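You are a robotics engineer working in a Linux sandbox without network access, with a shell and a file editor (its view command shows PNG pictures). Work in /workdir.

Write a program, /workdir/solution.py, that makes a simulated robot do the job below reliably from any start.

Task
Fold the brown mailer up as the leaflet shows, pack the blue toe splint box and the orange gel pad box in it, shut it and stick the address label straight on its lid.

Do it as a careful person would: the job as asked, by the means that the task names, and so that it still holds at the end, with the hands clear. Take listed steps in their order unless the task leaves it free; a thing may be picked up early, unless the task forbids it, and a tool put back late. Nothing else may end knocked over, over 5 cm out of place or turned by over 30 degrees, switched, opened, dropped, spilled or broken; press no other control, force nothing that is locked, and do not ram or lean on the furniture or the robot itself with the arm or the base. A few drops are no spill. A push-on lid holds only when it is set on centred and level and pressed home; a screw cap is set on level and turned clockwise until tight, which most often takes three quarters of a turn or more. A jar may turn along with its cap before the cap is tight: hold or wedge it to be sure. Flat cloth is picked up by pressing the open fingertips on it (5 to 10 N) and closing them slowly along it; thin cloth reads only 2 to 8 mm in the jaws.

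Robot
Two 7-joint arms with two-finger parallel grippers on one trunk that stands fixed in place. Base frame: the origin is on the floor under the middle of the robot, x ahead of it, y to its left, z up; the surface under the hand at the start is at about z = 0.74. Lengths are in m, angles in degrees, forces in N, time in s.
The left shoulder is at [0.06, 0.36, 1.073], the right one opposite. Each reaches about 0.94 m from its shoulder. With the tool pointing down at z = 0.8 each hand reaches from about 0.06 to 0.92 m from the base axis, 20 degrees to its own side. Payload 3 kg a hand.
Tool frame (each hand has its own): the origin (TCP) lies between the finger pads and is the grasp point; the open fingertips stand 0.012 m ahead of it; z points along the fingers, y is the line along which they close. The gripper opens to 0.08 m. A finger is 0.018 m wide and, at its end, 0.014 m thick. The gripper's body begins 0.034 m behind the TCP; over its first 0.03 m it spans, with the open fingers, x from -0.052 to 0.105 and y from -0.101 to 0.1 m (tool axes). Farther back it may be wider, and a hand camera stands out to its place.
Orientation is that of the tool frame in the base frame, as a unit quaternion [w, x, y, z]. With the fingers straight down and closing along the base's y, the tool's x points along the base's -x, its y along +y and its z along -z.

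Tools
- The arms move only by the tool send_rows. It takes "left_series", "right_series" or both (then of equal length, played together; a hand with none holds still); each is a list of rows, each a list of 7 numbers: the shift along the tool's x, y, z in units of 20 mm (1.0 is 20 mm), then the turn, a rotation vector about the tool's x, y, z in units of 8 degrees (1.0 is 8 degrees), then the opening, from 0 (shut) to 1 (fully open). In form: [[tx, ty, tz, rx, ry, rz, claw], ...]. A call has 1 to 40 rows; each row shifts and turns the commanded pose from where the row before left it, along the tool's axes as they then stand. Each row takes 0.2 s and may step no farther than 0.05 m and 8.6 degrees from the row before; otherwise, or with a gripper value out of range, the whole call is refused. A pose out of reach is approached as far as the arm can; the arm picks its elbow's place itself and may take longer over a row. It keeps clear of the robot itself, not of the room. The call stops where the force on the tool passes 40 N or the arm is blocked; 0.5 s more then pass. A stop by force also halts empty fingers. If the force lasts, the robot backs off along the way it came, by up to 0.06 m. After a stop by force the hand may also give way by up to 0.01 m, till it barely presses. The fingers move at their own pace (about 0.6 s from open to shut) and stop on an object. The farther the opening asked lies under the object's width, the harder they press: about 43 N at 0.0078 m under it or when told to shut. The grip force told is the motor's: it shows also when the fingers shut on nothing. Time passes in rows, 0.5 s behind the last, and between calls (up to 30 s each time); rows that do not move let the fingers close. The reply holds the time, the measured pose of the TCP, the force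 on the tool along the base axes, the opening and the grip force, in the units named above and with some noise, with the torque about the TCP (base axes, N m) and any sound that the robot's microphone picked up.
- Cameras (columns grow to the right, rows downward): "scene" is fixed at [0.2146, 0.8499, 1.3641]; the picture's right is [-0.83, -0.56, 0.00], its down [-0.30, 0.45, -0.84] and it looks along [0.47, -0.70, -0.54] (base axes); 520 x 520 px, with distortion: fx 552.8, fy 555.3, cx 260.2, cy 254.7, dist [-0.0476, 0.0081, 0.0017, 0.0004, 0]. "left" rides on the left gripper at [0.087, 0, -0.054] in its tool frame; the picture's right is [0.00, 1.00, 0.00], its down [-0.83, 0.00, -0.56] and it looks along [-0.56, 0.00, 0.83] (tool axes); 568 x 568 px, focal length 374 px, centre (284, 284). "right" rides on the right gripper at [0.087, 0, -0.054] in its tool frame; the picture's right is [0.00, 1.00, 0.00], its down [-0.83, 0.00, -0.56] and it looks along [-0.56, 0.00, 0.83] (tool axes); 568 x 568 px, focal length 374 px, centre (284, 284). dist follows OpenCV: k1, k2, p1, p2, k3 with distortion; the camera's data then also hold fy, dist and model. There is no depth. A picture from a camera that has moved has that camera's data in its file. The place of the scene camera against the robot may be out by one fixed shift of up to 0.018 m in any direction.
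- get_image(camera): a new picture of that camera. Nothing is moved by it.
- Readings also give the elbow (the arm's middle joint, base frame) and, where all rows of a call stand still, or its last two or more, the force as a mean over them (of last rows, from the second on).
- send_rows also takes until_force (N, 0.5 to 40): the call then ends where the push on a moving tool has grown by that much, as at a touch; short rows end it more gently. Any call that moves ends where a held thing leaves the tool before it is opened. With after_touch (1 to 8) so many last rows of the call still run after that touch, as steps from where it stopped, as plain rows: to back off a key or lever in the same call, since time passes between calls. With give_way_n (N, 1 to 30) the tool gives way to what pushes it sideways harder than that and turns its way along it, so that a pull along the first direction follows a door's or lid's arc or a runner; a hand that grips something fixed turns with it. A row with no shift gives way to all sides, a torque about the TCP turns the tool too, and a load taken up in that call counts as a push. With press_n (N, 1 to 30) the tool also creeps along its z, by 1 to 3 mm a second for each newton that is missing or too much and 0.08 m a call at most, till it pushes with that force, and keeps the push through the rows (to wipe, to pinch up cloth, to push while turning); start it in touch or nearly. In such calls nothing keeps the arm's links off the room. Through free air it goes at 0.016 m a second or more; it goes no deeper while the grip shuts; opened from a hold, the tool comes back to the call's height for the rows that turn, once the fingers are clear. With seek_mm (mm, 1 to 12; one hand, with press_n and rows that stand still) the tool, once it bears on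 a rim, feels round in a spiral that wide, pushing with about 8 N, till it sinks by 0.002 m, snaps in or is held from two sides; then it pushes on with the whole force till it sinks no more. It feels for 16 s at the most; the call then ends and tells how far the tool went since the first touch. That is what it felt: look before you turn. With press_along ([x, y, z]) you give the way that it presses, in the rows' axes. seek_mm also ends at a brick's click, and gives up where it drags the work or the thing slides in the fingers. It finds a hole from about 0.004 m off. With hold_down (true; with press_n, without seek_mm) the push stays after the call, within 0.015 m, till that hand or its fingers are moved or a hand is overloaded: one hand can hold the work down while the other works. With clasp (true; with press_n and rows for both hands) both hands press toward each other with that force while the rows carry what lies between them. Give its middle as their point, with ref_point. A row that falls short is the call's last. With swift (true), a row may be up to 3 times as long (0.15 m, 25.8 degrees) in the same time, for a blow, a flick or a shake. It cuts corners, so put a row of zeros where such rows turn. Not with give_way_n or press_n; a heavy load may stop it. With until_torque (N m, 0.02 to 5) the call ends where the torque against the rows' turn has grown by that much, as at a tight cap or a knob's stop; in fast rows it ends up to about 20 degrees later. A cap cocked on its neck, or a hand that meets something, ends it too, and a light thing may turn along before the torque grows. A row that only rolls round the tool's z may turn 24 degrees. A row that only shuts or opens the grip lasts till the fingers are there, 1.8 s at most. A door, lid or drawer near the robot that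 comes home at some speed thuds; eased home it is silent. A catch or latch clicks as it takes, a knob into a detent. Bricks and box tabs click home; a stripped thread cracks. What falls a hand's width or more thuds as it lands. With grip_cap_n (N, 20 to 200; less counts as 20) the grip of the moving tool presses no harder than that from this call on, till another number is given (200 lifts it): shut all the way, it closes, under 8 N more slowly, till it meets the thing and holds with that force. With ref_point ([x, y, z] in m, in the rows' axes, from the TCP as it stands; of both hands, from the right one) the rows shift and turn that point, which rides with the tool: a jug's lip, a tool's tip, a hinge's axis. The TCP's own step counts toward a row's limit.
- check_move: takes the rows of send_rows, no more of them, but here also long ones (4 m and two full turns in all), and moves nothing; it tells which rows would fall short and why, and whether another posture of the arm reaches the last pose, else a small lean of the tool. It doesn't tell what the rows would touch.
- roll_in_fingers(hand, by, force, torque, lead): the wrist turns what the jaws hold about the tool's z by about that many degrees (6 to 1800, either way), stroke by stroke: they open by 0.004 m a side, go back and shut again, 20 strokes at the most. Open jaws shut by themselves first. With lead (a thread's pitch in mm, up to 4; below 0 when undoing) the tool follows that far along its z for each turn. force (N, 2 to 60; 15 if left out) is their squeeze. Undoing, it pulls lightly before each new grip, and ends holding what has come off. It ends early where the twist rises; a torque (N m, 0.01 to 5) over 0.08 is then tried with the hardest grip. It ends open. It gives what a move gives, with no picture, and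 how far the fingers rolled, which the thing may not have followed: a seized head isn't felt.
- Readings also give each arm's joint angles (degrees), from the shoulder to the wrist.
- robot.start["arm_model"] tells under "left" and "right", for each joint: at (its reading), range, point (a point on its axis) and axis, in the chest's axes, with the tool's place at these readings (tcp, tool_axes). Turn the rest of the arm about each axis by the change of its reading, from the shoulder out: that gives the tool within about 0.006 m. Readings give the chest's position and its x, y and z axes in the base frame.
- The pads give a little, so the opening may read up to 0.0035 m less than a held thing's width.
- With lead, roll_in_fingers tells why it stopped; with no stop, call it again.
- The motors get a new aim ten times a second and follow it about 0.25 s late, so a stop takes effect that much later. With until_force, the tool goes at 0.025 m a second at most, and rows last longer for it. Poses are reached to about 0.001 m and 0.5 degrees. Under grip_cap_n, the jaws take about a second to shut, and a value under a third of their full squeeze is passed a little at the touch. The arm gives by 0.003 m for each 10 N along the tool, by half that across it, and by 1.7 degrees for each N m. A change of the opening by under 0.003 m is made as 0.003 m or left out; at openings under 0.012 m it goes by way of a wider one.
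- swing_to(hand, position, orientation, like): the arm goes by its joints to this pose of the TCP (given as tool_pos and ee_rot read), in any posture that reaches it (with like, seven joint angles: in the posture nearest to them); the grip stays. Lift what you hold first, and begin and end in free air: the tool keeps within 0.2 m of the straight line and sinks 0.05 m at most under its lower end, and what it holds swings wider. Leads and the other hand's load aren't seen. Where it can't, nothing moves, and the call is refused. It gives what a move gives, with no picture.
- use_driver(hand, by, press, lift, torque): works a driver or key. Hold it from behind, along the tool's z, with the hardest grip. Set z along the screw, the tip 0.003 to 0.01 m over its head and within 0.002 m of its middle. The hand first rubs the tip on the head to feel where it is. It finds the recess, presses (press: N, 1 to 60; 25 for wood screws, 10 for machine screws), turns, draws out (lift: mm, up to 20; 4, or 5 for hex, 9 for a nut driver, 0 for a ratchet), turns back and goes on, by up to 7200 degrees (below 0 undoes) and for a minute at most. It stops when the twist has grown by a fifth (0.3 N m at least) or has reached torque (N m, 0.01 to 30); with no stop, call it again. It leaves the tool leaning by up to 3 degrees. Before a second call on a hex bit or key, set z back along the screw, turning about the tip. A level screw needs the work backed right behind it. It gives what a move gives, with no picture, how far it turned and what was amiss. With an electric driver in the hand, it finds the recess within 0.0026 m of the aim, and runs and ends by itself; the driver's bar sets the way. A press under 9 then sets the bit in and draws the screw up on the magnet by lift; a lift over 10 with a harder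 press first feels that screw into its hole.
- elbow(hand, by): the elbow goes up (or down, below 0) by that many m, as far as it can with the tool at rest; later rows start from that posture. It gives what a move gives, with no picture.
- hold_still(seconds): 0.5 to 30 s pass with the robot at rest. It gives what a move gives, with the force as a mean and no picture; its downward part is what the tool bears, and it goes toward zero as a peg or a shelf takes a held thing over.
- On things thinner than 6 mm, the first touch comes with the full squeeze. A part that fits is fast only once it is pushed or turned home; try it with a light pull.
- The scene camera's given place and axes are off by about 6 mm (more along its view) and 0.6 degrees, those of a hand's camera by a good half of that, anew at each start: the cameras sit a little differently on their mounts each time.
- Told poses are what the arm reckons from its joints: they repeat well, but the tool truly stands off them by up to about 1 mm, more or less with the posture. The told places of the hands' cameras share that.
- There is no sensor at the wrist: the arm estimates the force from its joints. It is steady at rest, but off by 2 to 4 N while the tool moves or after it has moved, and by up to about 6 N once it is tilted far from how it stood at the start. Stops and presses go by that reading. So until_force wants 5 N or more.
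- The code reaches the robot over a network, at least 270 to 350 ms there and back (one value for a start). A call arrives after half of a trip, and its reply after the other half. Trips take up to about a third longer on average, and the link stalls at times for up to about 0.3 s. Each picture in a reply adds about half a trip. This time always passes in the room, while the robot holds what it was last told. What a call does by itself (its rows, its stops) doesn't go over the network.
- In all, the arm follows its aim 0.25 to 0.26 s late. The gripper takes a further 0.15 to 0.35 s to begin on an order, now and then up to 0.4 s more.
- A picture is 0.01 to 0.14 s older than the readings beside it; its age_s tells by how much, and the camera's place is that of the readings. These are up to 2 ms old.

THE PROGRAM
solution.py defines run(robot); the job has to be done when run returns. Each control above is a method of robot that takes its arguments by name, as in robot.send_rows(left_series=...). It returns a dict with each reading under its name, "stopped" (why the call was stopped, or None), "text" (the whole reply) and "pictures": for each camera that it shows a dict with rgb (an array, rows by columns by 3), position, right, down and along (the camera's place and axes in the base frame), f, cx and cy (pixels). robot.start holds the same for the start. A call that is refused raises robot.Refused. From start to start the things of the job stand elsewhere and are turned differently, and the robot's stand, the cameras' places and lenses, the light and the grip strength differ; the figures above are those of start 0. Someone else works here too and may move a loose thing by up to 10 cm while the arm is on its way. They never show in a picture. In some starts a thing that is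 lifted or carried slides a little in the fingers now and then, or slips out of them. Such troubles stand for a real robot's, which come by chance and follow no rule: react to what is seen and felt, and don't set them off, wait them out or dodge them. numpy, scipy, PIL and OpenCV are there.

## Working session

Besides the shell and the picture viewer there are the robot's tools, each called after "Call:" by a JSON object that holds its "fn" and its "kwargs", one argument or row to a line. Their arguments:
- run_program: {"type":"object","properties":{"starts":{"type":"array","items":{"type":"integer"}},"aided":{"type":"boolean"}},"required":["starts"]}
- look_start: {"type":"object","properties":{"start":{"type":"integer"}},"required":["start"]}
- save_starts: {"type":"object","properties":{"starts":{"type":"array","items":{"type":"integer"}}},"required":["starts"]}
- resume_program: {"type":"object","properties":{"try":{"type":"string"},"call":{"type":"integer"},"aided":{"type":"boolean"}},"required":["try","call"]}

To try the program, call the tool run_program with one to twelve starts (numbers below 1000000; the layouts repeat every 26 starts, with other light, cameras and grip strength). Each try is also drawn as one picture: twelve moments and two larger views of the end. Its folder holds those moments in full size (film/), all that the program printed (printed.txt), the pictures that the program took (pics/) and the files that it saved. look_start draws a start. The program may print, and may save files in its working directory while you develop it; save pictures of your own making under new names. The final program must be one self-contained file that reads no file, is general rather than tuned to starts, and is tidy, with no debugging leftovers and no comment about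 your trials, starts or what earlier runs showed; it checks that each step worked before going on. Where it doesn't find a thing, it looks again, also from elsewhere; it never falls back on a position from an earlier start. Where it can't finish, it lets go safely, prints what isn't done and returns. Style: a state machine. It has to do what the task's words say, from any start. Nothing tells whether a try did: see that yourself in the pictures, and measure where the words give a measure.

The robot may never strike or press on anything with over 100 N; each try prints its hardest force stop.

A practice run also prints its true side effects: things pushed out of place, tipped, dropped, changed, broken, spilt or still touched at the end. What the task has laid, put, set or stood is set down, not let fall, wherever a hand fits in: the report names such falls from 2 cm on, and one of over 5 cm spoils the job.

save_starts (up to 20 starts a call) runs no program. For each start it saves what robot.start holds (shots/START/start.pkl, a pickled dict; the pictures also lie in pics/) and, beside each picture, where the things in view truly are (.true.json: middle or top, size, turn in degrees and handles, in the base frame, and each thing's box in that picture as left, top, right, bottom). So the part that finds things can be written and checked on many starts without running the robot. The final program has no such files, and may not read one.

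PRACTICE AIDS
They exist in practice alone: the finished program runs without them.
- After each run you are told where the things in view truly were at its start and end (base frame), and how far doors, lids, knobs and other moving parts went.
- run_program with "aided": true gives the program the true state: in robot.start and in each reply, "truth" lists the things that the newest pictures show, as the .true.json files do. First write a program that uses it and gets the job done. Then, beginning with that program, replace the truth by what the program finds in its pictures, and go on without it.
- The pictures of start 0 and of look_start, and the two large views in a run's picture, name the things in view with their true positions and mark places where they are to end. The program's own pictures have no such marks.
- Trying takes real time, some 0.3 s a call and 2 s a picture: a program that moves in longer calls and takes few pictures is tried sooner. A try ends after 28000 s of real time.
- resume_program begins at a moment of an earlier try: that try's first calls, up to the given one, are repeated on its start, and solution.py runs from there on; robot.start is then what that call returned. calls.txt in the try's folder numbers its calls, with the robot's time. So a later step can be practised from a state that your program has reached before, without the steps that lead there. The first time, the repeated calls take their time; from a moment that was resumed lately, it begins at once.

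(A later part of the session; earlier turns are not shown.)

```bash
cd /workdir && cat src/2_vision.py
```

```text
# ---------------------------------------------------------------- models of the things

CARD = 3.0


def mailer_panels():
    """The flat blank. name: (parent, a point on the hinge, direction away from the hinge, outline)."""
    panels = {
        'base': (None, None, None, oblong(-93.2, 93.2, -56.5, 56.5)),
        'front': ('base', (0, -56.5), (0, -1),
                  [(-90, -56.5), (-90, -116.6), (-11, -116.6), (0, -106), (11, -116.6), (90, -116.6), (90, -56.5)]),
        'back': ('base', (0, 56.5), (0, 1), oblong(-90, 90, 56.5, 117.9)),
        'lid': ('back', (0, 117.9), (0, 1), oblong(-82, 82, 117.9, 227)),
        'tuck': ('lid', (0, 227), (0, 1), [(-77, 227), (77, 227), (77, 263), (71.3, 275.5), (59, 281.7),
                                           (-59, 281.7), (-71.3, 275.5), (-77, 263)])}
    ear = [(89.9, 59), (138, 59), (142, 62.5), (142, 99.2), (116, 113.5), (89.9, 114.5)]
    wing = [(82, 120), (92, 122), (104, 129), (115, 140), (126, 155), (133.3, 166), (133.3, 202.2), (82, 220.7)]
    inner = [(161.1, 53.3), (219.7, 50.4), (221.7, 38), (221.7, 22), (219.7, 18)]
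    for side in (1, -1):
        for name, parent, hinge, outline in (
                ('front ear', 'front', 89.9, [(u, -v) for u, v in ear]),
                ('back ear', 'back', 89.9, ear),
                ('wing', 'lid', 82, wing),
                ('outer', 'base', 93.2, oblong(93.2, 154.3, -57.5, 57.5)),
                ('top', ('outer', side), 154.3, oblong(154.3, 161.1, -54, 54)),
                ('inner', ('top', side), 161.1, inner + [(u, -v) for u, v in inner[::-1]])):
            panels[name, side] = parent, (side * hinge, 0), (side, 0), [(side * u, v) for u, v in outline]
    return panels


class Shape:
    """Hinged flat panels that reach from low to high. A state of it is a dict with x, y (mm),
    yaw and the angle of each panel that is not flat."""

    def __init__(self, panels, low, high, spacing):
        self.panels, self.low, self.high = panels, low, high
        rim = []
        for index, panel in enumerate(panels.values()):
            outline = np.array(panel[3], float)
            following = np.roll(outline, -1, 0)
            sense = np.sign((outline[:, 0] * following[:, 1] - outline[:, 1] * following[:, 0]).sum())
            for a, b in zip(outline, following):
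                length = np.linalg.norm(b - a)
                along, count = (b - a) / length, max(1, int(length / spacing))
                rim += [(index, *(a + (b - a) * k), *along, sense * along[1], -sense * along[0])
                        for k in (np.arange(count) + 0.5) / count]
        rim = np.array(rim)
        self.owner, self.rim, self.along, self.out = rim[:, 0].astype(int), rim[:, 1:3], rim[:, 3:5], rim[:, 5:7]

    def frames(self, state):
        placed = {None: (turn([0, 0, state['yaw']]), np.array([state['x'], state['y'], TABLE * 1000]))}
        for name, (parent, hinge, away, _) in self.panels.items():
            axes, origin = placed[parent]
            if state.get(name):
                fold = turn(np.array([away[1], -away[0], 0]) * state[name])
                pivot = np.array([*hinge, (self.low + self.high) / 2])
                axes, origin = axes @ fold, origin + axes @ (pivot - fold @ pivot)
            placed[name] = axes, origin
        return [np.array([placed[name][i] for name in self.panels]) / 1000 for i in (0, 1)]

    @staticmethod
    def place(frames, owner, uv, w):
        return np.einsum('nij,nj->ni', frames[0][owner], np.c_[uv, np.broadcast_to(w, len(uv))]) + frames[1][owner]

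    def solids(self, state):
        frames = self.frames(state)
        return [np.vstack([self.place(frames, [i] * len(panel[3]), panel[3], w) for w in (self.low, self.high)])
                for i, panel in enumerate(self.panels.values())]

    def footprint(self, state):
        return self.place(self.frames(state), self.owner, self.rim, 0)

    def contour(self, view, state):
        """The rim points that lie on the silhouette: their indices, heights, pixels and outward normals."""
        frames = self.frames(state)

        def pixels(uv, w=(self.low + self.high) / 2):
            return view.pixel(self.place(frames, self.owner, uv, w))
        middle = pixels(self.rim)
        normal = (pixels(self.rim + self.along) - middle)[:, ::-1] * [1, -1]
        normal /= np.linalg.norm(normal, axis=1)[:, None] + 1e-9
        normal *= np.sign(((pixels(self.rim + self.out) - middle) * normal).sum(1))[:, None]
        low, high = pixels(self.rim, self.low), pixels(self.rim, self.high)
        top = ((high - low) * normal).sum(1) > 0
        edge, body = np.where(top[:, None], high, low), view.paint(self.solids(state))
        keep = np.flatnonzero((sample(body, edge + 2.5 * normal) + sample(body, edge + 6 * normal) < 0.01)
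                              & (sample(view.free, edge) > 0.99))
        return keep, np.where(top, self.high, self.low)[keep], edge[keep], normal[keep]


def slab(length, width, low, high):
    return Shape({'body': (None, None, None, oblong(-length / 2, length / 2, -width / 2, width / 2))}, low, high, 4)


def frame_of(state, side=1):
    return Frame((state['x'] / 1000, state['y'] / 1000), state['yaw'], side)


def state_of(frame):
    return {'x': frame.centre[0] * 1000, 'y': frame.centre[1] * 1000, 'yaw': frame.yaw}


def apart(a, b):
    return np.hypot(a['x'] - b['x'], a['y'] - b['y'])


MAILER = Shape(mailer_panels(), 0, CARD, 6)
GOODS = {'blue': (105, 48, 18), 'orange': (85, 50, 17)}
FEEDER_SIZE = (118, 107, 75)
FEEDER = slab(*FEEDER_SIZE[:2], 0, FEEDER_SIZE[2])
LABEL_SIZE, LABEL_HEIGHT = (60, 80), 75
LABEL_OUT = 48              # from the middle of the feeder's body to that of the label
LABEL_GRIP = 28             # from the middle of the label to where it is pinched
ROUGH = {'x': 30, 'y': 30, 'yaw': 20}


# ---------------------------------------------------------------- vision

def sample(image, pixels, order=1):
    return map_coordinates(image, [pixels[..., 1] - 0.5, pixels[..., 0] - 0.5], order=order, cval=0)


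def closed(mask, size):
    return cv2.morphologyEx(np.float32(mask), cv2.MORPH_CLOSE, np.ones((size, size)))


class View:
    """A picture of a hand's camera, as brightness and warmth against the colour of the table."""

    def __init__(self, eyes, hand, picture, solids):
        self.eyes, self.hand = eyes, hand
        self.eye = np.array(picture['position'])
        self.axes = np.array([picture[key] for key in ('right', 'down', 'along')]).T
        self.focal, self.centre = picture['f'], np.array([picture['cx'], picture['cy']])
        self.size = picture['rgb'].shape[:2]
        self.free = 1 - cv2.dilate(self.paint(solids), np.ones((11, 11)))       # not hidden by a hand
        self.free[:4] = self.free[-4:] = self.free[:, :4] = self.free[:, -4:] = 0
        rgb = cv2.GaussianBlur(np.float32(picture['rgb']), (0, 0), 0.8)
        if hand not in eyes.white:
            eyes.white[hand] = self.table_colour(rgb)
        rgb /= eyes.white[hand]
        self.light = rgb.mean(2)
        self.warm = (rgb[..., 0] - rgb[..., 2]) / (3 * self.light + 0.05)
        self.brown = np.clip(np.minimum(self.warm / 0.15, (0.4 - self.warm) / 0.1), 0, 1)

    def table_colour(self, rgb):
        x, y = np.meshgrid(np.arange(0.5, 0.8, 0.004), np.arange(-0.55, 0.55, 0.004))
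        pixels = self.pixel(np.c_[x.ravel(), y.ravel(), np.full(x.size, TABLE)])
        column, row = pixels[sample(self.free, pixels, 0) > 0].astype(int).T
        colours = rgb[row, column]
        return np.median(colours[(np.ptp(colours, axis=1) < 0.25 * colours.max(1)) & (colours.max(1) > 80)], 0)

    def camera(self):
        """Place and axes of the camera, with the error of its mount taken out."""
        mount = self.eyes.mount[self.hand]
        axes = self.axes @ turn(mount[3:])
        return self.eye + axes @ mount[:3] / 1000, axes

    def pixel(self, points):
        eye, axes = self.camera()
        local = (points - eye) @ axes
        return self.centre + self.focal * local[..., :2] / np.maximum(local[..., 2:], 1e-3)

    def ground(self, pixels, height):
        eye, axes = self.camera()
        rays = np.c_[(pixels - self.centre) / self.focal, np.ones(len(pixels))] @ axes.T
        return eye + rays * ((TABLE + height / 1000 - eye[2]) / np.minimum(rays[:, 2], -1e-3))[:, None]

    def paint(self, solids):
        """The silhouette of convex solids, each given by its corners and cut off just before the lens."""
        image = np.zeros(self.size, np.uint8)
        for corners in solids:
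            depth = (corners - self.eye) @ self.axes[:, 2] - 0.02
            ahead, behind = np.flatnonzero(depth > 0), np.flatnonzero(depth <= 0)
            cuts = [corners[i] + (corners[j] - corners[i]) * depth[i] / (depth[i] - depth[j])
                    for i in ahead for j in behind]
            if len(ahead):
                outline = np.int32(np.clip(self.pixel(np.vstack([corners[ahead], *cuts])) - 0.5, -2e4, 2e4) * 8)
                cv2.fillConvexPoly(image, cv2.convexHull(outline), 1, shift=3)
        return np.float32(image)


class Eyes:
    def __init__(self, arms):
        self.arms = arms
        self.mount = {hand: np.zeros(6) for hand in HANDS}      # shift (mm) and turn (degrees) of each camera
        self.white = {}

    def views(self, hands=HANDS):
        return [View(self, hand, self.arms.robot.get_image(camera=hand)['pictures'][hand],
                     [solid for other in HANDS for solid in self.hand_solids(other, other != hand)]) for hand in hands]

    def hand_solids(self, hand, whole):
        half = self.arms.opening(hand) / 2
        boxes = [((-11, 11), (s * (half - 2), s * (half + thick)), z)
                 for s in (1, -1) for thick, z in ((17, (-7, 14)), (28, (-36, -7)))]
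        if whole:
            boxes += [((-33, 33), (-104, 104), (-150, -33)), ((-56, 116), (-20, 20), (-100, -42)),
                      ((-58, 58), (-58, 58), (-350, -105))]
        pose = self.arms.measured(hand)
        return [pose.points(list(itertools.product(*box))) for box in boxes]


def find_steps(view, mask, pixels, normals, reach):
    """How far along each normal the mask steps down, and whether it does so at all."""
    offsets = np.arange(-reach - 5, reach + 5.1, 0.5)
    line = pixels[:, None] + offsets[:, None] * normals[:, None]
    total, seen = np.cumsum(sample(mask, line), 1), sample(view.free, line, 0)
    i, n = np.arange(10, len(offsets) - 10), np.arange(len(pixels))
    step = (2 * total[:, i] - total[:, i - 10] - total[:, i + 10]) / 10 * seen[:, i - 10] * seen[:, i + 10]
    best = (step * (1 - 0.3 * abs(offsets[i]) / reach)).argmax(1)
    k = i[best]
    inside, outside = (total[n, k - 6] - total[n, k - 10]) / 4, (total[n, k + 10] - total[n, k + 6]) / 4
    level = ((total[n, k + 6] - total[n, k - 6]) / 12 - outside) / np.maximum(inside - outside, 0.1)
    return offsets[k] + 0.25 + 6 * (level - 0.5), step[n, best] > 0.5


def fit(shape, views, masks, state, spread, reaches, mounts=None):
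    """Fits the silhouette to the masks by the entries of state that spread names (with how far each may be
    out), and by the cameras' mounts if given. Returns the state and the share of the contour that fits."""
    keys, hands = list(spread), list(mounts or ())
    prior = np.r_[[state.get(key, 0.0) for key in keys], np.zeros(6 * len(hands))]
    sigma = np.r_[list(spread.values()), [3, 3, 4, 0.35, 0.35, 0.35] * len(hands)]

    def unpack(values):
        for i, hand in enumerate(hands):
            mounts[hand] = values[len(keys) + 6 * i:][:6].copy()
        return {**state, **dict(zip(keys, values))}

    def misfit(values):
        frames = shape.frames(unpack(values))
        return np.concatenate([(view.pixel(shape.place(frames, shape.owner[i], shape.rim[i], w)) * normals).sum(1) - goal
                               for view, i, w, normals, goal in matches])

    def cost(values):
        error, scale = misfit(values), reach / 4
        return np.r_[np.sign(error) * scale * np.sqrt(np.log1p((error / scale) ** 2)), (values - prior) / sigma]
    values = prior
    for reach in reaches:
        matches, count = [], 0
        for view, mask in zip(views, masks):
            i, w, pixels, normals = shape.contour(view, unpack(values))
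            offset, good = find_steps(view, mask, pixels, normals, reach)
            matches.append((view, i[good], w[good], normals[good], ((pixels * normals).sum(1) + offset)[good]))
            count += len(i)
        values = prior + sigma * least_squares(lambda z: cost(prior + sigma * z), (values - prior) / sigma, max_nfev=12).x
    return unpack(values), (abs(misfit(values)) < 2.5).sum() / max(count, 30)


def search(shape, views, masks, state, reach, turns, step):
    """The place within reach and turns of state where the mask lies just inside the contour and not outside it."""
    grid = np.arange(-reach, reach + 1, step)
    shifts = np.array([(x, y, 0) for x in grid for y in grid])[:, None] / 1000
    yaws = np.arange(-turns, turns + 1, 6)
    frames = shape.frames(state)
    centre, some = frames[1][0], np.arange(0, len(shape.rim), 1 + len(shape.rim) // 200)
    inner, outer = (shape.place(frames, shape.owner[some], shape.rim[some] + d * shape.out[some], shape.high)
                    for d in (-step, step))
    score = np.zeros((len(yaws), len(shifts)))
    for view, mask in zip(views, masks):
        vote = (cv2.GaussianBlur(mask, (0, 0), 3) - 0.5) * view.free
        hulls = [cv2.convexHull(np.float32(view.pixel(solid))) for solid in shape.solids(state)]
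        clear = [all(cv2.pointPolygonTest(hull, pixel, False) < 0 for hull in hulls) for pixel in view.pixel(outer).tolist()]
        points, sign = np.vstack([inner[clear], outer[clear]]), np.repeat([1, -1], sum(clear))
        for j, yaw in enumerate(yaws):
            score[j] += sample(vote, view.pixel(centre + (points - centre) @ turn([0, 0, yaw]).T + shifts), 0) @ sign
    j, i = np.unravel_index(score.argmax(), score.shape)
    x, y, _ = (centre + shifts[i, 0]) * 1000
    return {**state, 'x': x, 'y': y, 'yaw': state['yaw'] + yaws[j]}


def settle(views, state, keys):
    """Changes these entries of the mailer's state in steps while its silhouette comes to cover more brown."""
    votes = [(view.brown - 0.5) * view.free for view in views]

    def cover(trial):
        solids = MAILER.solids(trial)
        return sum(float((view.paint(solids) * vote).sum()) for view, vote in zip(views, votes))
    best = cover(state)
    for step in (12, 12, 6, 6, 3):
        for key, sense in itertools.product(keys, (1, -1)):
            trial = {**state, key: state.get(key, 0) + sense * step / (3 if key == 'yaw' else 1)}
            score = cover(trial)
            if score > best + 15:
                state, best = trial, score
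    return state


def track_mailer(views, state, fresh):
    """The mailer near its expected state, or wherever it has been moved to; None if it isn't seen.
    The angles of the fresh hinges may be far from those expected."""
    hinges = [key for key in state if key not in ROUGH]
    masks, spread = [view.brown for view in views], {**ROUGH, **dict.fromkeys(hinges, 4), **dict.fromkeys(fresh, 20)}
    best, best_share = None, 0.55
    for moved in (False, True):
        start = search(MAILER, views, masks, state, 132, 42, 12) if moved else state
        found, share = fit(MAILER, views, masks, settle(views, start, [*ROUGH, *fresh]), spread, (16, 8, 5))
        if share > best_share + 0.1 * moved:
            best, best_share = found, share
        if best_share > 0.75:
            break
    return best


def table_edge(views, axis, across, along):
    """The first of the places across at which a line (x or y constant, by axis) runs along a step in colour."""
    grid = np.broadcast_arrays(across[:, None], along)
    points = np.stack([grid[axis], grid[1 - axis], np.full(grid[0].shape, TABLE)], -1)
    steps, seen = 0, 0
    for view in views:
        pixels = view.pixel(points)
        usable = sample(view.free * (1 - cv2.dilate(np.float32(view.warm > 0.08), np.ones((9, 9)))), pixels, 0)
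        usable = usable[4:] * usable[:-4]
        colour = np.log(sample(view.light, pixels) + 0.05), 5 * sample(view.warm, pixels)
        steps = steps + (np.minimum(np.hypot(*(c[4:] - c[:-4] for c in colour)) / 0.12, 1) * usable).sum(1)
        seen = seen + usable.sum(1)
    score = steps / (seen + 20)
    strong = np.flatnonzero(score > max(0.4, 0.6 * score.max()))
    return across[2 + strong[0] + score[strong[0]:][:5].argmax()] if len(strong) else None


def patches(views, masks, height, area, bounds):
    """States at the middles of the patches of the masks that are about area (cm2) large, the likeliest first."""
    found = []
    for view, mask in zip(views, masks):
        solid = cv2.morphologyEx(np.uint8(mask * view.free), cv2.MORPH_OPEN, np.ones((3, 3)))
        for outline in cv2.findContours(np.uint8(closed(solid, 7)), cv2.RETR_EXTERNAL, cv2.CHAIN_APPROX_SIMPLE)[0]:
            hull = cv2.convexHull(np.float32(view.ground(outline[:, 0] + 0.5, height)[:, :2]))
            x, y = cv2.minAreaRect(hull)[0]
            off = abs(np.log(cv2.contourArea(hull) * 1e4 / area + 1e-9))
            if off < 1.1 and bounds[0] < x < bounds[1] and bounds[2] < y < bounds[3]:
                found.append((off + 3 * np.hypot(x - view.eye[0], y - view.eye[1]), x * 1000, y * 1000))
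    return [{'x': x, 'y': y, 'yaw': 0} for _, x, y in sorted(found)[:4]]


def find_good(views, name, bounds, under=0):
    """The blue or the orange box, by the colour and the white band of its top; under: the height it lies at."""
    length, width, height = GOODS[name]
    top = slab(length, width, under + height - 0.1, under + height)
    tints = [-view.warm if name == 'blue' else view.warm for view in views]
    best, best_share = None, 0.25
    for state in patches(views, [tint > (0.1 if name == 'blue' else 0.27) for tint in tints], top.high, 42, bounds):
        frame, near, masks = frame_of(state), [], []
        disc, ring = (np.array([frame.at(*r * ray(a), top.high) for a in range(0, 360, 10) for r in radii])
                      for radii in ((6, 12, 18, 24), (70, 85)))
        for view, tint in zip(views, tints):
            around = view.pixel(ring)
            around = around[sample(view.free, around, 0) > 0]
            level = np.percentile(sample(tint, view.pixel(disc)), 80)
            if len(around) > 12 and level > (0.12 if name == 'blue' else 0.3):
                white = np.clip((view.light / np.median(sample(view.light, around)) - 1.12) / 0.2, 0, 1)
                colour = np.clip((tint / level - (0.35 if name == 'blue' else 0.5)) / 0.3, 0, 1)
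                near.append(view)
                masks.append(closed(np.maximum(colour, white * (abs(view.warm) < 0.11)), 7))
        if near:
            state, share = fit(top, near, masks, search(top, near, masks, state, 20, 90, 4), ROUGH, (10, 6, 4))
            if share > best_share:
                best, best_share = state, share
    return best


def find_feeder(views, bounds):
    """The dark body of the feeder, turned so that its label sticks out toward -v."""
    masks = [np.float32(np.clip((0.8 - view.light) / 0.3, 0, 1) * (abs(view.warm) < 0.1)) for view in views]
    for state in patches(views, [mask > 0.7 for mask in masks], 45, 200, bounds):
        state, _ = fit(FEEDER, views, masks, search(FEEDER, views, masks, state, 32, 45, 8), ROUGH, (16, 8))

        def paleness(yaw):
            frame = frame_of({**state, 'yaw': yaw})
            front = np.array([frame.at(u, v, LABEL_HEIGHT) for u in range(-20, 21, 5) for v in range(-50, -14, 5)])
            return sum(sample(view.light * view.free, view.pixel(front)).sum() for view in views)
        yaw = wrap(max(state['yaw'] + 90 * np.arange(4), key=paleness))
        state, share = fit(FEEDER, views, masks, {**state, 'yaw': yaw}, ROUGH, (12, 6))
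        if share > 0.3:
            return state
    return None


def find_label(views, feeder):
    """The label on the feeder, by its edges against the dark body."""
    frame = frame_of(feeder)
    masks = [closed(np.clip((view.light - 0.5) / 0.45, 0, 1), 5) for view in views]
    state, share = fit(slab(*LABEL_SIZE, LABEL_HEIGHT, LABEL_HEIGHT + 0.2), views, masks,
                       state_of(Frame(frame.at(0, -LABEL_OUT), frame.yaw)), {'x': 5, 'y': 5, 'yaw': 3}, (10, 5, 3))
    return state if share > 0.35 else None



def label_over_lid(views, expected, height, droop):
    """The label, by its edges against the mailer. It is at height where it is pinched and droops from there."""
    shape = Shape({'droop': (None, (0, -LABEL_GRIP), (0, 1), oblong(-30, 30, -40, 40))}, height, height + 0.2, 4)
    masks = [closed((1 - view.brown) * np.clip((view.light - 0.6) / 0.3, 0, 1), 7) for view in views]
    spread = {'x': 6, 'y': 6, 'yaw': 10, 'droop': 15 if droop else 0.1}
    state, share = fit(shape, views, masks, {**state_of(expected), 'droop': droop}, spread, (28, 14, 6, 3))
    return state if share > 0.3 else None
```

```bash
cd /workdir && cat src/3_plan.py
```

```text
# ---------------------------------------------------------------- room on the table

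PIVOT = 50                  # v of the middle of the flat blank
# Seen from the point of the front edge at which the mailer is worked on (mm):
FEEDER_BAN = [(0, -385), (45, -385), (60, -300), (170, -300), (250, -255), (290, -150), (300, 0), (0, 0)]
GOODS_BAN = [(-50, 350), (0, 350), (140, 335), (330, 235), (420, 100), (420, -400), (-50, -400)]


def clearance(state, size, points):
    """How far (mm) the points are from an oblong thing."""
    beyond = abs(frame_of(state).of(points)[..., :2]) - np.array(size[:2]) / 2
    return np.linalg.norm(np.maximum(beyond, 0), axis=-1) + np.minimum(beyond.max(-1), 0)


def border(state, size):
    frame, corners = frame_of(state), np.array(oblong(-0.5, 0.5, -0.5, 0.5)) * size[:2]
    return np.array([frame.at(*(a + (b - a) * k)) for a, b in zip(corners, np.roll(corners, 1, 0)) for k in (0, 0.5)])


def depth_in(polygon, origin, points):
    """How deep (mm) the points reach into a polygon that is given from origin."""
    return max(cv2.pointPolygonTest(np.float32(polygon), point, True)
               for point in ((points[:, :2] - origin) * 1000).tolist())


def glide(start, goal, step, swing, pivot=0):
    """Frames from start to goal, at most step mm and swing degrees apart, turning about (0, pivot)."""
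    a, b = start.at(0, pivot)[:2], goal.at(0, pivot)[:2]
    count = 2 + int(max(np.linalg.norm(b - a) * 1000 / step, abs(goal.yaw - start.yaw) / swing))
    return [Frame(point - pivot / 1000 * ray(yaw + 90), yaw, start.side)
            for point, yaw in zip(np.linspace(a, b, count), np.linspace(start.yaw, goal.yaw, count))]


class Table:
    """The table's edges, the things on it and the lane (a y) in which the mailer is worked on."""

    def __init__(self, edge, left):
        self.edge, self.left = edge, left
        self.bounds = edge, edge + 0.55, -0.7, left
        self.things = {}
        self.lane = None

    def others(self, name=None):
        return [(state, GOODS.get(other, FEEDER_SIZE)) for other, state in self.things.items() if other != name]

    def choose_lane(self):
        feeder = border(state_of(Frame(frame_of(self.things['feeder']).at(0, -15), self.things['feeder']['yaw'])),
                        (FEEDER_SIZE[0], FEEDER_SIZE[1] + 30))
        self.lane = min(np.arange(0.1, 0.245, 0.01), key=lambda y: max(0, depth_in(FEEDER_BAN, (self.edge, y), feeder)))

    def station(self, depth, yaw, side=1, right=0):
        return Frame((self.edge + depth / 1000, self.lane - right / 1000), yaw, side)

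    def in_the_way(self, name, state):
        return depth_in(GOODS_BAN, (self.edge, self.lane), border(state, GOODS[name]))

    def parking(self, name, mailer):
        """The nearest place for a box that leaves the mailer room to turn."""
        own, blank = self.things[name], MAILER.footprint(mailer)

        def cost(state):
            rim = border(state, GOODS[name])
            reach = np.linalg.norm(frame_of(state).centre[:2] - SHOULDER['left']) * 1000
            faults = [self.in_the_way(name, state) + 10, 30 - clearance(state, GOODS[name], blank).min(),
                      25 - (rim[:, 0].min() - self.edge) * 1000, 25 - (self.left - rim[:, 1].max()) * 1000,
                      (rim[:, 0].max() - self.edge) * 1000 - 420, 370 - reach, reach - 720]
            faults += [60 - clearance(other, size, rim).min() for other, size in self.others(name)]
            return 30 * np.maximum(faults, 0).sum() + apart(state, own)
        return min(({'x': x, 'y': y, 'yaw': yaw} for yaw in (own['yaw'], 0)
                    for x in self.edge * 1000 + np.arange(55, 400, 20)
                    for y in np.arange(self.left * 1000 - 55, self.lane * 1000 + 150, -20)), key=cost)

    def drag_risk(self, frames, rim):
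        """How much a drag along these frames crowds the other things, and the best hand and u to press at."""
        points = np.array([frame.centre + rim @ frame.axes.T / 1000 for frame in frames])
        faults = [25 - clearance(state, size, points).min(1) for state, size in self.others()]
        faults += [(points[..., 0].max(1) - self.edge) * 1000 - 400,
                   [25 - (frame.at(0, PIVOT)[0] - self.edge) * 1000 for frame in frames]]
        grips = []
        for u, hand in itertools.product((124, -124), HANDS):
            spots = np.array([frame.at(u, 0) for frame in frames])
            reach = np.linalg.norm(spots[:, :2] - SHOULDER[hand], axis=1) * 1000
            awkward = [62 - (spots[:, 0] - self.edge) * 1000, 330 - reach, reach - 760,
                       125 - clearance(self.things['feeder'], FEEDER_SIZE, spots)]
            grips.append((np.maximum(awkward, 0).sum() + reach.max() / 5000, hand, u))
        risk, hand, u = min(grips)
        return np.maximum(faults, 0).sum() + risk, hand, u

    def plan_drag(self, mailer, goal):
        """The first leg of the cheapest way to the goal, directly or by way of a turning place: its end, hand and u."""
        start = frame_of(mailer)
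        rim = start.of(MAILER.footprint(mailer))[::3]

        def leg(a, b):
            frames = glide(a, b, 20, 6, PIVOT)
            risk, hand, u = self.drag_risk(frames, rim)
            return 10 + len(frames) + risk, b, hand, u
        ends = [Frame(goal.centre, start.yaw + wrap(goal.yaw - start.yaw, middle)) for middle in (-180, 180)]
        plans = [leg(start, end) for end in ends]
        if min(plan[0] - abs(plan[1].yaw - start.yaw) / 6 for plan in plans) > 25:
            for end, share, depth, aside in itertools.product(ends, (0, 0.3, 0.7, 1), (100, 145, 190), (-60, 0, 60)):
                yaw = start.yaw + (end.yaw - start.yaw) * share
                via = Frame(self.station(depth, 0).at(0, aside)[:2] - PIVOT / 1000 * ray(yaw + 90), yaw)
                cost, *first = leg(start, via)
                plans.append((cost + leg(via, end)[0], *first))
        return min(plans, key=lambda plan: plan[0])[1:]


# ---------------------------------------------------------------- poses of the hands at the work

TIP_EDGE = (-9, 0, 0)       # the edge of the shut fingertips that faces away from the camera
BACK_SPAN, LID_SPAN = 61.4, 109.1
BACK_HINGE, LID_HINGE = np.array([56.5, 1.5]), np.array([57.3, 62.9])       # (v, w), the latter on the raised wall

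# Paths of the shut fingers (u, v, w) that sweep an ear into the box.
EAR_SWEEPS = {'front ear': [(132, -90, 30), (141, -61, 29), (139, -45, 28), (127, -31, 26),
                            (112, -22, 25), (95, -18, 25), (82, -23, 25), (73, -28, 25)],
              'back ear': [(144, 108, 22), (136, 84, 22), (135, 58, 22), (128, 38, 22),
                           (111, 25, 22), (92, 22, 22), (82, 27, 22), (76, 34, 22)]}


def hands_of(frame):
    """The hand that holds the mailer and the one that works at its +u end, with the front wall toward the robot."""
    return HANDS[::frame.side]


def flap_pose(frame, hinge, out, angle, radius, lean):
    """The shut fingers against the underside of a flap that points from hinge (u, v) toward out when it is flat."""
    reach, rise = radius * ray(angle) + CARD / 2 * ray(angle - 90)
    return frame.pose((*(hinge + reach * ray(out)), CARD / 2 + rise), out, lean, 0, TIP_EDGE)


def wing_pose(frame, angle, radius=44):
    """Once clear of the table the hand leans away from the robot, which keeps the two wrists apart."""
    return flap_pose(frame, (82, 192), 0, angle, radius, [np.interp(angle, (30, 100), k) for k in ((25, 17), (0, -17))])


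def tuck_pose(frame, angle, radius=None):
    u, usual = np.interp(angle, (10, 70), (71, 32)), np.interp(angle, (-16, 10), (48, 44))
    return flap_pose(frame, (u, 227), 90, angle, radius or usual, (0, 25))


def front_pose(frame, angle, radius=48):
    return flap_pose(frame, (72, -56.5), -90, angle, radius, (0, -np.interp(angle, (0, 40, 90, 132), (25, 30, 40, 42))))


def tuck_pinch(frame, end, slope, gap=0):
    """The pinch on the tuck flap, which rises at slope from the lid's end (v, w from the foot of the back wall)."""
    return frame.pose((0, *(BACK_HINGE + end + 19 * ray(slope))), 0, (0, 90 - slope), gap)


def front_pinch(frame, gap=0):
    return frame.pose((-60, -58.8, 32), 180, (-22, -4), gap)


def side_pinch(frame, gap=0):
    return frame.pose((-89.8, -29, 47), -90, (0, -42), gap)


def roll_paths(frame):
    """Poses that get under a side flap, raise it and tip its inner wall over with the back of a finger,
    and draw that wall down into the box with a finger's pad."""
    def back(u, v, w):
        off_table = abs(frame.yaw + 90) - 16
        gap, lean, twist = (np.interp(w, (10, 70), ends) for ends in ((20, 50), (28, 35), (off_table, 0)))
        return frame.pose((u, v, w), twist - 90, lean * ray(twist), gap, (0, gap / 2 + 14.5, 0))

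    def raised(angle):
        reach, rise = np.interp(angle, (50, 90), (117, 108)) * ray(angle) + CARD / 2 * ray(angle - 90)
        return back(93.2 + reach, np.interp(angle, (25, 75), (-45, -8)), CARD / 2 + rise)
    under = [back(234, -45, 20), back(234, -45, -12), back(213, -45, -12)]
    over = [back(94.7 + reach, -8, 62.6 + rise) for reach, rise in (46 * ray(angle) for angle in (102, 114, 126))]
    down = [frame.pose((u, -6, w), -90, (lean, 0), gap, (0, gap / 2, 0)) for u, w, lean, gap in (
        (64, 90, 33, 48), (61, 78, 28, 48), (59, 66, 22, 47), (58, 53, 14, 46), (60, 42, 7, 43), (66, 33, 2, 38),
        (73, 28, 0, 34))]
    return under, arc(raised, -6, 90, 6), over, down


def wall_pose(frame, u, w, gap=34):
    """The fingers astride a side wall, the pad of the inner one at u."""
    return frame.pose((u + gap / 2, -2, w), -90, gap=gap)


def lid_pose(frame, slope, lean, gap):
    """One finger on the outside of the lid, which stands at slope (0 open, 180 shut), and the other ahead of it."""
    rear = LID_HINGE + 66 * ray(slope) + CARD / 2 * ray(slope - 90)
    return frame.pose((22, *(rear + gap / 2 * ray(180 - lean))), 0, (0, lean), gap)


def straddle_pose(frame, slope, bend):
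    """One finger on the lid and the other on the tuck flap, which they keep bent."""
    rear = 66 * ray(slope) + CARD / 2 * ray(slope - 90)
    front = LID_SPAN * ray(slope) + 34 * ray(slope + bend) + CARD / 2 * ray(slope + bend - 90)
    lean = min(58, wrap(180 - np.degrees(np.arctan2(*(front - rear)[::-1]))))
    gap = min(68, np.linalg.norm(front - rear))
    return frame.pose((22, *(LID_HINGE + front - gap / 2 * ray(180 - lean))), 0, (0, lean), gap)


def grasp_pose(state, gap):
    pose = frame_of(state).pose((0, 0, 9), 180, gap=gap)
    return pose.but(spin=wrap(pose.spin, -45, 180))


def tab_pose(frame, camera, v, w, gap=0):
    """The hand leaning far toward -v, with the tip of its lower finger at (0, v, w)."""
    return frame.pose((0, *((v, w) + gap / 2 * ray(60))), camera, (0, -60), gap)


def taking_paths(label, skew, camera):
    """Poses that get the fingers round the label's free end, askew to it by skew, and peel it off the feeder."""
    pose = partial(tab_pose, Frame(label.at(0, -LABEL_GRIP), label.yaw + skew), camera)
    return ([pose(-42, 170, 30), pose(-32, 70, 30), pose(-5, 65, 30)],
            [pose(0, 84), pose(-2, 95), pose(-12, 120), pose(-42, 190)])


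def laying_paths(mailer, skew, camera, grip=(0, -LABEL_GRIP)):
    """Poses that bring the label, pinched at grip, over the lid, lay it down and slip the fingers off it."""
    pose = partial(tab_pose, Frame(mailer.at(grip[0], grip[1] + 5), mailer.yaw + skew), camera)
    return ([pose(7, 190), pose(7, 120)], [pose(7, 108), pose(7, 99), pose(3, 89), pose(-0.5, 79)],
            [pose(v, w, 24) for v, w in ((-0.5, 79), (-6, 79), (-12, 79), (-26, 79), (-51, 85), (-101, 150))])


def dab_pose(frame, v, w):
    return frame.pose((0, v, w), 90, (0, 25), 0, (9, 0, 0))


def lookout(hand, spot, away=0.22):
    """A pose from which the hand's camera looks across spot from its own side."""
    return Pose((np.clip(spot[0], 0.48, 0.62), spot[1] + OUTWARD[hand] * away, TABLE + 0.27), -90 * OUTWARD[hand], gap=80)


def overhead(spot, height, back=0.0, spin=0):
    """A pose above spot, drawn back toward the side of the camera."""
    return Pose((*(spot[:2] - back * ray(spin)), TABLE + height / 1000), spin, gap=80)
```

```bash
cd /workdir && sed -n 1,420p src/4_job.py
```

```text
# ---------------------------------------------------------------- the job

class State(Enum):
    SURVEY = 'find the things'
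    CLEAR = 'move the two boxes out of the way'
    WINGS = 'crease the wings of the lid'
    TUCK = 'crease the tuck flap'
    BACK_WALL = 'raise the back wall'
    FRONT_WALL = 'raise the front wall'
    LEFT_EARS = 'fold the left ears in'
    RIGHT_EARS = 'fold the right ears in'
    RIGHT_WALL = 'roll the right wall in'
    LEFT_WALL = 'roll the left wall in'
    PACK_BLUE = 'pack the toe splint box'
    PACK_ORANGE = 'pack the gel pad box'
    SHUT = 'shut the lid'
    LABEL = 'lay the label on the lid'
    DAB = 'press the label down'
    DONE = 'done'


TRIES = 4


def require(condition, trouble):
    if not condition:
        raise Setback(trouble)


class Job:
    """Each state looks, acts and checks, and returns the next one. After a Setback the hands
    are drawn clear and the state begins anew."""

    def __init__(self, robot):
        self.arms = Arms(robot)
        self.eyes = Eyes(self.arms)
        self.state, self.tries = State.SURVEY, 0
        self.table = self.mailer = None
        self.taken_at = None        # the pose at which the left hand took the box that it carries

    def run(self):
        while self.state is not State.DONE and self.tries < TRIES:
            try:
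                self.step()
            except (Setback, self.arms.robot.Refused) as trouble:
                print('Could not %s: %s.' % (self.state.value, trouble))
                self.tries += 1
                self.draw_clear()
        states = list(State)
        undone = [state.value for state in states[states.index(self.state):-1]]
        print('Not done: %s.' % '; '.join(undone) if undone else 'The mailer is packed, shut and labelled.')

    def step(self):
        if self.tries and self.table:
            self.watch()
        self.state, self.tries = getattr(self, self.state.name.lower())(), 0

    def draw_clear(self):
        """Sets down what is carried, opens the fingers and draws both hands back and up."""
        arms = self.arms
        arms.bearing.clear()
        for hand in sorted(HANDS, key=lambda h: -arms.aim[h].height):
            try:
                if hand == 'left' and self.taken_at:
                    self.put_down(self.taken_at, self.headroom())
                arms.aim[hand] = arms.measured(hand)
                arms.grip(hand, max(arms.opening(hand), 30), grip_cap_n=200)
                back = arms.aim[hand].backed(60 if arms.aim[hand].height < 200 else 0)
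                arms.move(hand, [back, back.raised(max(0, 200 - back.height)).but(lean=(0, 0))], 12)
            except (Setback, arms.robot.Refused) as trouble:
                print('The %s hand is not clear: %s.' % (hand, trouble))

    # ------------------------------------------------------------ looking

    def views_from(self, height=250, **poses):
        self.arms.travel(height, **poses)
        return self.eyes.views(list(poses))

    def scan(self):
        """Four views of the whole table, from other places at each new try."""
        dx, dy = 0.05 * ray(130 * self.tries) * bool(self.tries)
        return [view for x, left, right, spin in ((0.45, 0.35, -0.2, 0), (0.6, 0.33, -0.15, 60)) for view in
                self.views_from(left=overhead(np.array([x + dx, left + dy]), 270, spin=spin),
                                right=overhead(np.array([x + dx, right + dy]), 270, spin=-spin))]

    def look(self, views, fresh=None):
        """Updates the mailer from the views; fresh holds the angles expected of hinges that have just been folded."""
        found = track_mailer(views, {**self.mailer, **(fresh or {})}, list(fresh or ()))
        require(found, 'the mailer is not in sight')
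        self.mailer = found

    def retire(self, *hands):
        """Takes these hands, or both, to the places from which they watch the mailer."""
        arms = self.arms
        goals = {hand: lookout(hand, frame_of(self.mailer).at(0, PIVOT)) for hand in hands or HANDS}
        arms.release({hand: arms.aim[hand].above(self.headroom(arms.aim[hand], goal)) for hand, goal in goals.items()})
        for hand, goal in goals.items():
            arms.swing(hand, goal)

    def watch(self, fresh=None):
        """Looks at the mailer with both hands, if need be a second time from farther apart."""
        self.retire()
        views = self.eyes.views()
        try:
            self.look(views, fresh)
        except Setback:
            self.look(views + self.scan(), fresh)

    def has_moved(self, views):
        """Whether somebody has moved the mailer; if so, its new place is noted."""
        found = track_mailer(views, self.mailer, [])
        require(found, 'the mailer is not in sight')
        moved = apart(found, self.mailer) > 10 or abs(found['yaw'] - self.mailer['yaw']) > 4
        if moved:
            self.mailer = found
        return moved

    def confirm(self, hand):
        require(not self.has_moved(self.eyes.views([hand])), 'the mailer has moved')

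    def require_angle(self, hinge, low, high):
        name = hinge if isinstance(hinge, str) else hinge[0]
        require(low <= self.mailer[hinge] <= high, 'the %s stands at %.0f degrees' % (name, self.mailer[hinge]))

    def headroom(self, *poses):
        """A height at which the fingertips pass over the feeder and the mailer, or over its parts along these poses."""
        corners = np.vstack(MAILER.solids(self.mailer))
        if poses:
            line = np.linspace(poses[0].tip, poses[-1].tip, 12)
            corners = corners[cdist(corners[:, :2], line[:, :2]).min(1) < 0.15]
        return max(120, (corners[:, 2].max(initial=0) - TABLE) * 1000 + 45)

    def survey(self):
        views = self.scan()
        mailer = search(MAILER, views, [view.brown for view in views], {'x': 620, 'y': 60, 'yaw': 0}, 264, 180, 12)
        middle = frame_of(mailer).at(0, PIVOT)
        across = self.views_from(**{hand: lookout(hand, middle, 0.14) for hand in HANDS})
        behind = self.views_from(200, **{hand: overhead(np.array([0.68, middle[1] + 0.15 * sense]), 200, spin=-150 * sense)
                                         for hand, sense in OUTWARD.items()})
        every = views + across + behind
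        masks = [view.brown for view in every]
        mailer, _ = fit(MAILER, every, masks, mailer, ROUGH, (24, 12))
        self.mailer, share = fit(MAILER, every, masks, mailer, ROUGH, (12, 6, 4, 3), self.eyes.mount)
        require(share > 0.7, 'the mailer is not in sight')
        edge = table_edge(views[:2] + across, 0, np.arange(0.3, 0.56, 0.001), np.arange(-0.4, 0.5, 0.004))
        require(edge, "the table's front edge is not in sight")
        left = table_edge(views[2:3], 1, np.arange(0.5, 0.95, 0.002), np.arange(edge + 0.03, edge + 0.6, 0.004))
        require(left, "the table's left edge is not in sight")
        table = Table(edge, left)
        table.things = {name: find_good(views[::2], name, table.bounds) or find_good(every, name, table.bounds)
                        for name in GOODS}
        table.things['feeder'] = find_feeder(views[1::2], table.bounds)
        for name, state in table.things.items():
            require(state, 'the %s box is not in sight' % name)
        table.choose_lane()
        self.table = table
        return State.CLEAR

    # ------------------------------------------------------------ the two boxes

    def find(self, name):
        """Hovers over a box till it is seen right below the left hand."""
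        things, bounds = self.table.things, self.table.bounds
        for _ in range(4):
            before = things[name]
            views = self.views_from(self.headroom(), left=grasp_pose(before, 80).raised(111))
            found = find_good(views, name, bounds) or find_good(self.scan(), name, bounds)
            require(found, 'the %s box is not in sight' % name)
            things[name] = found
            if apart(found, before) < 25:
                return
        raise Setback('the %s box does not keep its place' % name)

    def pick(self, name):
        arms, state = self.arms, self.table.things[name]
        room = min(clearance(other, size, border(state, GOODS[name])).min() for other, size in self.table.others(name))
        grasp = grasp_pose(state, 76 if room > 35 else 62)
        arms.travel(0, left=grasp.raised(35))
        found = find_good(self.eyes.views(['left']), name, self.table.bounds)
        require(found and apart(found, state) < 15, 'the %s box has moved' % name)
        arms.feel('left', grasp)
        arms.grip('left', 0, grip_cap_n=20)
        require(abs(arms.opening('left') + 1.5 - GOODS[name][1]) < 4, 'the %s box is not in the fingers' % name)
        self.taken_at = arms.aim['left']
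        self.carry(name, self.taken_at.raised(30))

    def carry(self, name, keys, step=20):
        self.arms.move('left', keys, step)
        if self.arms.opening('left') < GOODS[name][1] - 8:
            self.taken_at = None
            raise Setback('the %s box slipped out of the fingers' % name)

    def put_down(self, pose, height):
        arms, self.taken_at = self.arms, None
        arms.travel(height, left=pose.but(gap=0).raised(12))
        arms.move('left', pose.but(gap=0), 4, until_force=8)
        arms.grip('left', 66, grip_cap_n=200)
        arms.lift('left', 40)

    def clear(self):
        table = self.table
        for name in sorted(GOODS, key=lambda name: -table.things[name]['y']):
            if table.in_the_way(name, table.things[name]) > -15:
                self.find(name)
            if table.in_the_way(name, table.things[name]) > 0:
                spot = table.parking(name, self.mailer)
                self.pick(name)
                self.carry(name, grasp_pose(spot, 0).raised(30))
                table.things[name] = spot
                self.put_down(grasp_pose(spot, 0), 0)
                self.find(name)
                require(table.in_the_way(name, table.things[name]) < 15, 'the %s box is still in the way' % name)
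        return State.WINGS

    # ------------------------------------------------------------ the flat blank

    def place(self, goal, slack=1):
        """Drags the blank to goal and returns its frame there."""
        for _ in range(12):
            frame = frame_of(self.mailer, goal.side)
            off = [*(goal.centre - frame.centre)[:2] * 1000, wrap(goal.yaw - frame.yaw)]
            if (np.abs(off) < slack * np.array([3.5, 10, 1.5])).all():
                return frame
            self.drag(*self.table.plan_drag(self.mailer, goal))
        raise Setback('the mailer does not come to its place')

    def drag(self, end, hand, u):
        """One stroke toward end, with the open fingers pressed on the card while the other hand watches."""
        arms, watcher = self.arms, other(hand)
        frames = glide(frame_of(self.mailer), end, 6, 1.8, PIVOT)
        frames = [frame for frame in frames if abs(frame.yaw - frames[0].yaw) < 101]
        spots, way = np.array([frame.at(u, 0) for frame in frames]), frames[-1].yaw - frames[0].yaw
        first = frames[0].pose((u, 0, 9), 90 if 'back' in self.mailer else 0, gap=78)
        outermost = max([*spots, frames[-1].at(0, PIVOT)], key=lambda spot: spot[1] * OUTWARD[watcher])
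        near = np.linalg.norm(arms.aim[hand].tip - first.tip) < 0.06
        arms.travel(30 if near else self.headroom(), **{
            hand: first.but(spin=wrap(first.spin, SPIN_MID[hand] - way / 2, 180)),
            watcher: lookout(watcher, (frames[-1].at(0, PIVOT)[0], outermost[1]))})
        arms.press(hand, 21, 6)
        if not near:
            self.confirm(watcher)
        pressed, last = arms.aim[hand], spots[-1] - spots[-2]
        spots[-1] += 0.0025 * last / (np.linalg.norm(last) + 1e-4)        # the arm and the pads give a little
        arms.move(hand, [pressed.but(tip=spot + UP * pressed.height / 1000,
                                     spin=pressed.spin + 1.06 * (frame.yaw - frames[0].yaw))
                         for spot, frame in zip(spots[1:], frames[1:])])
        self.mailer.update(state_of(frames[-1]))
        arms.lift(hand, 30)
        self.look(self.eyes.views([watcher]))

    def approach(self, hand, keys):
        """The keys, led by a pose above the first to which the hand can swing from its lookout."""
        start = lookout(hand, frame_of(self.mailer).at(0, PIVOT))
        return [keys[0].above(self.headroom(start, keys[0]))] + keys

    def pin(self, hand, pose, force, work):
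        """Holds the blank down with one hand, checks its place with the other and takes that to its work."""
        arms, work = self.arms, self.approach(other(hand), work)
        self.retire()
        arms.enter(hand, self.approach(hand, [pose]), work)
        arms.move(hand, [pose.raised(50), pose], 25)
        arms.press(hand, force, 6)
        self.confirm(other(hand))
        arms.enter(other(hand), work)

    def crease(self, hand, hold, pose_at, length, deep, seconds):
        """While the other hand presses at hold, gets under an overhanging flap and bends it to deep,
        so that it springs back to about upright."""
        arms, outside, last = self.arms, pose_at(-16, length + 12), pose_at(60)
        self.pin(other(hand), hold, 21, [outside] + arc(pose_at, -16, deep, 20) + [last, last.above(120)])
        arms.move(hand, outside.raised(32))
        arms.feel(hand, outside)
        arms.move(hand, pose_at(-16), 12)
        arms.move(hand, arc(pose_at, -16, deep))
        arms.wait(seconds)
        arms.move(hand, arc(pose_at, deep, 60))
        arms.lift(other(hand), 30)

    def wings(self):
        for side in (1, -1):
            if self.mailer.get(('wing', side), 0) < 79:
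                frame = self.place(self.table.station(155, 90, side), 1.6)
                worker, holder = hands_of(frame)
                hold = frame.pose((-44, 113, 10), 180, (-15 * (holder == 'right'), 0), 44)
                self.crease(worker, hold, partial(wing_pose, frame), 51, 145 + 5 * self.tries, 5 + 5 * self.tries)
                self.watch({('wing', side): 86})
        for side in (1, -1):
            self.require_angle(('wing', side), 79, 100)
        return State.TUCK

    def tuck(self):
        frame = self.place(self.table.station(32, 0, -1))
        hold = frame.pose((-20, 144, 12), -90, (0, -24), 50)
        self.crease('left', hold, partial(tuck_pose, frame), 55, 160, 10 + 8 * self.tries)
        self.watch({'tuck': 98})
        self.require_angle('tuck', 75, 115)
        return State.BACK_WALL

    def back_wall(self):
        """Led by the tuck flap, the lid and the back wall first rise as one. A push along them then bends
        the lid back, and the lid pushes the wall over far enough to stay upright."""
        arms, frame = self.arms, self.place(self.table.station(32, 0, -1), 3)

        def straight(*keys):
            return [tuck_pinch(frame, span * ray(rise), slope) for rise, span, slope in keys]

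        def bent(*keys):
            return [tuck_pinch(frame, BACK_SPAN * ray(wall) + LID_SPAN * ray(lid), slope) for wall, lid, slope in keys]
        wall = self.mailer.get('back', 0)
        lid = wall + self.mailer.get('lid', 0)
        pinch = bent((wall, lid, min(lid + self.mailer['tuck'], 90)))[0].but(gap=42)
        rise = straight(*[key for key in ((7, 171, 90), (15, 171, 92), (25, 171, 95), (35, 171, 98), (48, 171, 95),
                                          (60, 171, 98), (72, 171, 92), (80, 171, 86)) if key[0] > wall])
        sink = straight((72, 171, 80), (60, 171, 70), (48, 171, 60), (35, 171, 52), (22, 171, 46))
        over = bent((90, 25, 70), (105, 33, 70), (120, 40, 68), (135, 44, 65), (145, 46, 65), (155, 46, 65))
        self.pin('right', frame.pose((-25, -22, 12), -90, (0, -25), 80), 22, [pinch.backed(50), pinch] + rise + sink + over)
        arms.move('left', pinch.backed(50))
        arms.move('left', pinch, 12)
        self.pinch('left', 'the tuck flap', CARD)
        if wall - lid < 25:
            arms.move('left', rise + rise[-1:] * 10 + sink, 12)
            for pose in straight(*[(22, span, 46) for span in (163, 159, 155, 151)]):
                arms.move('left', pose, 12)
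            arms.move('left', bent((66, 3, 55), (78, 14, 66)), 6)
        arms.move('left', over, 6)
        arms.wait(20 + 3 * self.tries)
        arms.move('left', bent((135, 42, 65), (115, 36, 68), (100, 31, 72), (88, 27, 78)), 6)
        arms.grip('left', 36)
        arms.move('left', arms.aim['left'].backed(50))
        arms.lift('right', 20)
        self.mailer.update({('back ear', side): -24 for side in (1, -1)})
        self.watch({'back': 83, 'lid': -57, 'tuck': 49})
        self.require_angle('back', 68, 100)
        return State.FRONT_WALL

    def front_wall(self):
        frame = self.place(self.table.station(32, 0, -1), 3)
        self.crease('right', frame.pose((-111, 21, 10), 90, gap=80), partial(front_pose, frame), 60, 139, 28)
        self.watch({'front': 79})
        self.require_angle('front', 62, 100)
        return State.LEFT_EARS

    # ------------------------------------------------------------ the ends

    def pinch(self, hand, what, thickness):
        self.arms.send({hand: [self.arms.aim[hand].but(gap=0)] * 3})
        require(abs(self.arms.opening(hand) - thickness) < 0.3 * thickness + 0.7, what + ' is not in the fingers')

    def way_out(self, pinch):
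        return [pinch.backed(50), pinch.backed(50).above(self.headroom(pinch)).but(lean=(0, 0))]

    def let_go(self, hand):
        self.retire(other(hand))
        self.arms.grip(hand, 34)
        self.arms.move(hand, self.way_out(self.arms.aim[hand]), 20)

    def hold(self, goal, work=None):
        """Pinches the front wall with the holding hand of goal and slides the mailer there by it,
        in a posture that leaves the other hand room for its work."""
        arms, (hand, worker), frame = self.arms, hands_of(goal), frame_of(self.mailer, goal.side)
        slide = [front_pinch(step) for step in glide(frame, Frame(goal.centre, wrap(goal.yaw, frame.yaw)), 15, 6)]
        pinch = frame.shifted(front_pinch(frame, 34), v=-3)
        self.retire()
        arms.enter(hand, self.approach(hand, [pinch.backed(45)] + slide), work, self.way_out(slide[-1]))
        arms.move(hand, pinch.backed(45))
        self.confirm(worker)
        arms.move(hand, [pinch, front_pinch(frame, 34)], 15)
        self.pinch(hand, 'the front wall', CARD)
        arms.move(hand, slide)
        self.mailer.update(state_of(goal))
        require(arms.opening(hand) > CARD / 2, 'the front wall slipped out of the fingers')

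    def fold_ears(self, side):
        arms, frame = self.arms, self.table.station(110, -90, side) if side < 0 else self.table.station(80, -105, 1, -30)
        holder, hand = hands_of(frame)
        ways = {}
        for ear, camera, lean, away in (('front ear', -90, 6, (0, 0, 50)), ('back ear', 180, 44, (50, 0, 30))):
            sweep = [frame.pose(point, camera, (lean, 0)) for point in EAR_SWEEPS[ear]]
            ways[ear] = [frame.shifted(sweep[0], 50, 0, 110), frame.shifted(sweep[0], 40, 0, 20), *sweep,
                         *sweep[6:3:-1], frame.shifted(sweep[4], *away), frame.shifted(sweep[4], 110, -10, 100)]
        self.hold(frame, ways['front ear'])
        for way in ways.values():
            arms.enter(hand, way)
            arms.move(hand, way[1])
            arms.move(hand, way[2], 15)
            arms.move(hand, way[3:10], 9)
            arms.wait(5 + 5 * self.tries)
            arms.move(hand, way[10:], 12)
            self.retire(hand)
        self.let_go(holder)
        self.watch({(ear, side): 83 for ear in ways})
        for ear in ways:
            self.require_angle((ear, side), 50, 180)

    def left_ears(self):
        self.fold_ears(-1)
        return State.RIGHT_EARS

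    def right_ears(self):
        self.fold_ears(1)
        return State.RIGHT_WALL

    def roll_wall(self, side, first):
        arms, frame = self.arms, self.table.station(25, -90, side, 110) if side < 0 else self.table.station(80, -105)
        holder, hand = hands_of(frame)
        under, up, over, down = roll_paths(frame)
        out = [wall_pose(frame, 78, 32), wall_pose(frame, 78, 90), wall_pose(frame, 150, 120)]
        way = [under[0].above(120), *under, *up, *over, *down, wall_pose(frame, 73, 20), *out]
        self.hold(frame, way)
        arms.enter(hand, way)
        arms.move(hand, under[0])
        arms.feel(hand, under[1])
        arms.move(hand, under[2], 12)
        arms.move(hand, up)
        arms.move(hand, over, 6)
        arms.move(hand, down, 6, 5)
        latched = self.latch(hand, frame, first)
        arms.move(hand, out, 12)
```

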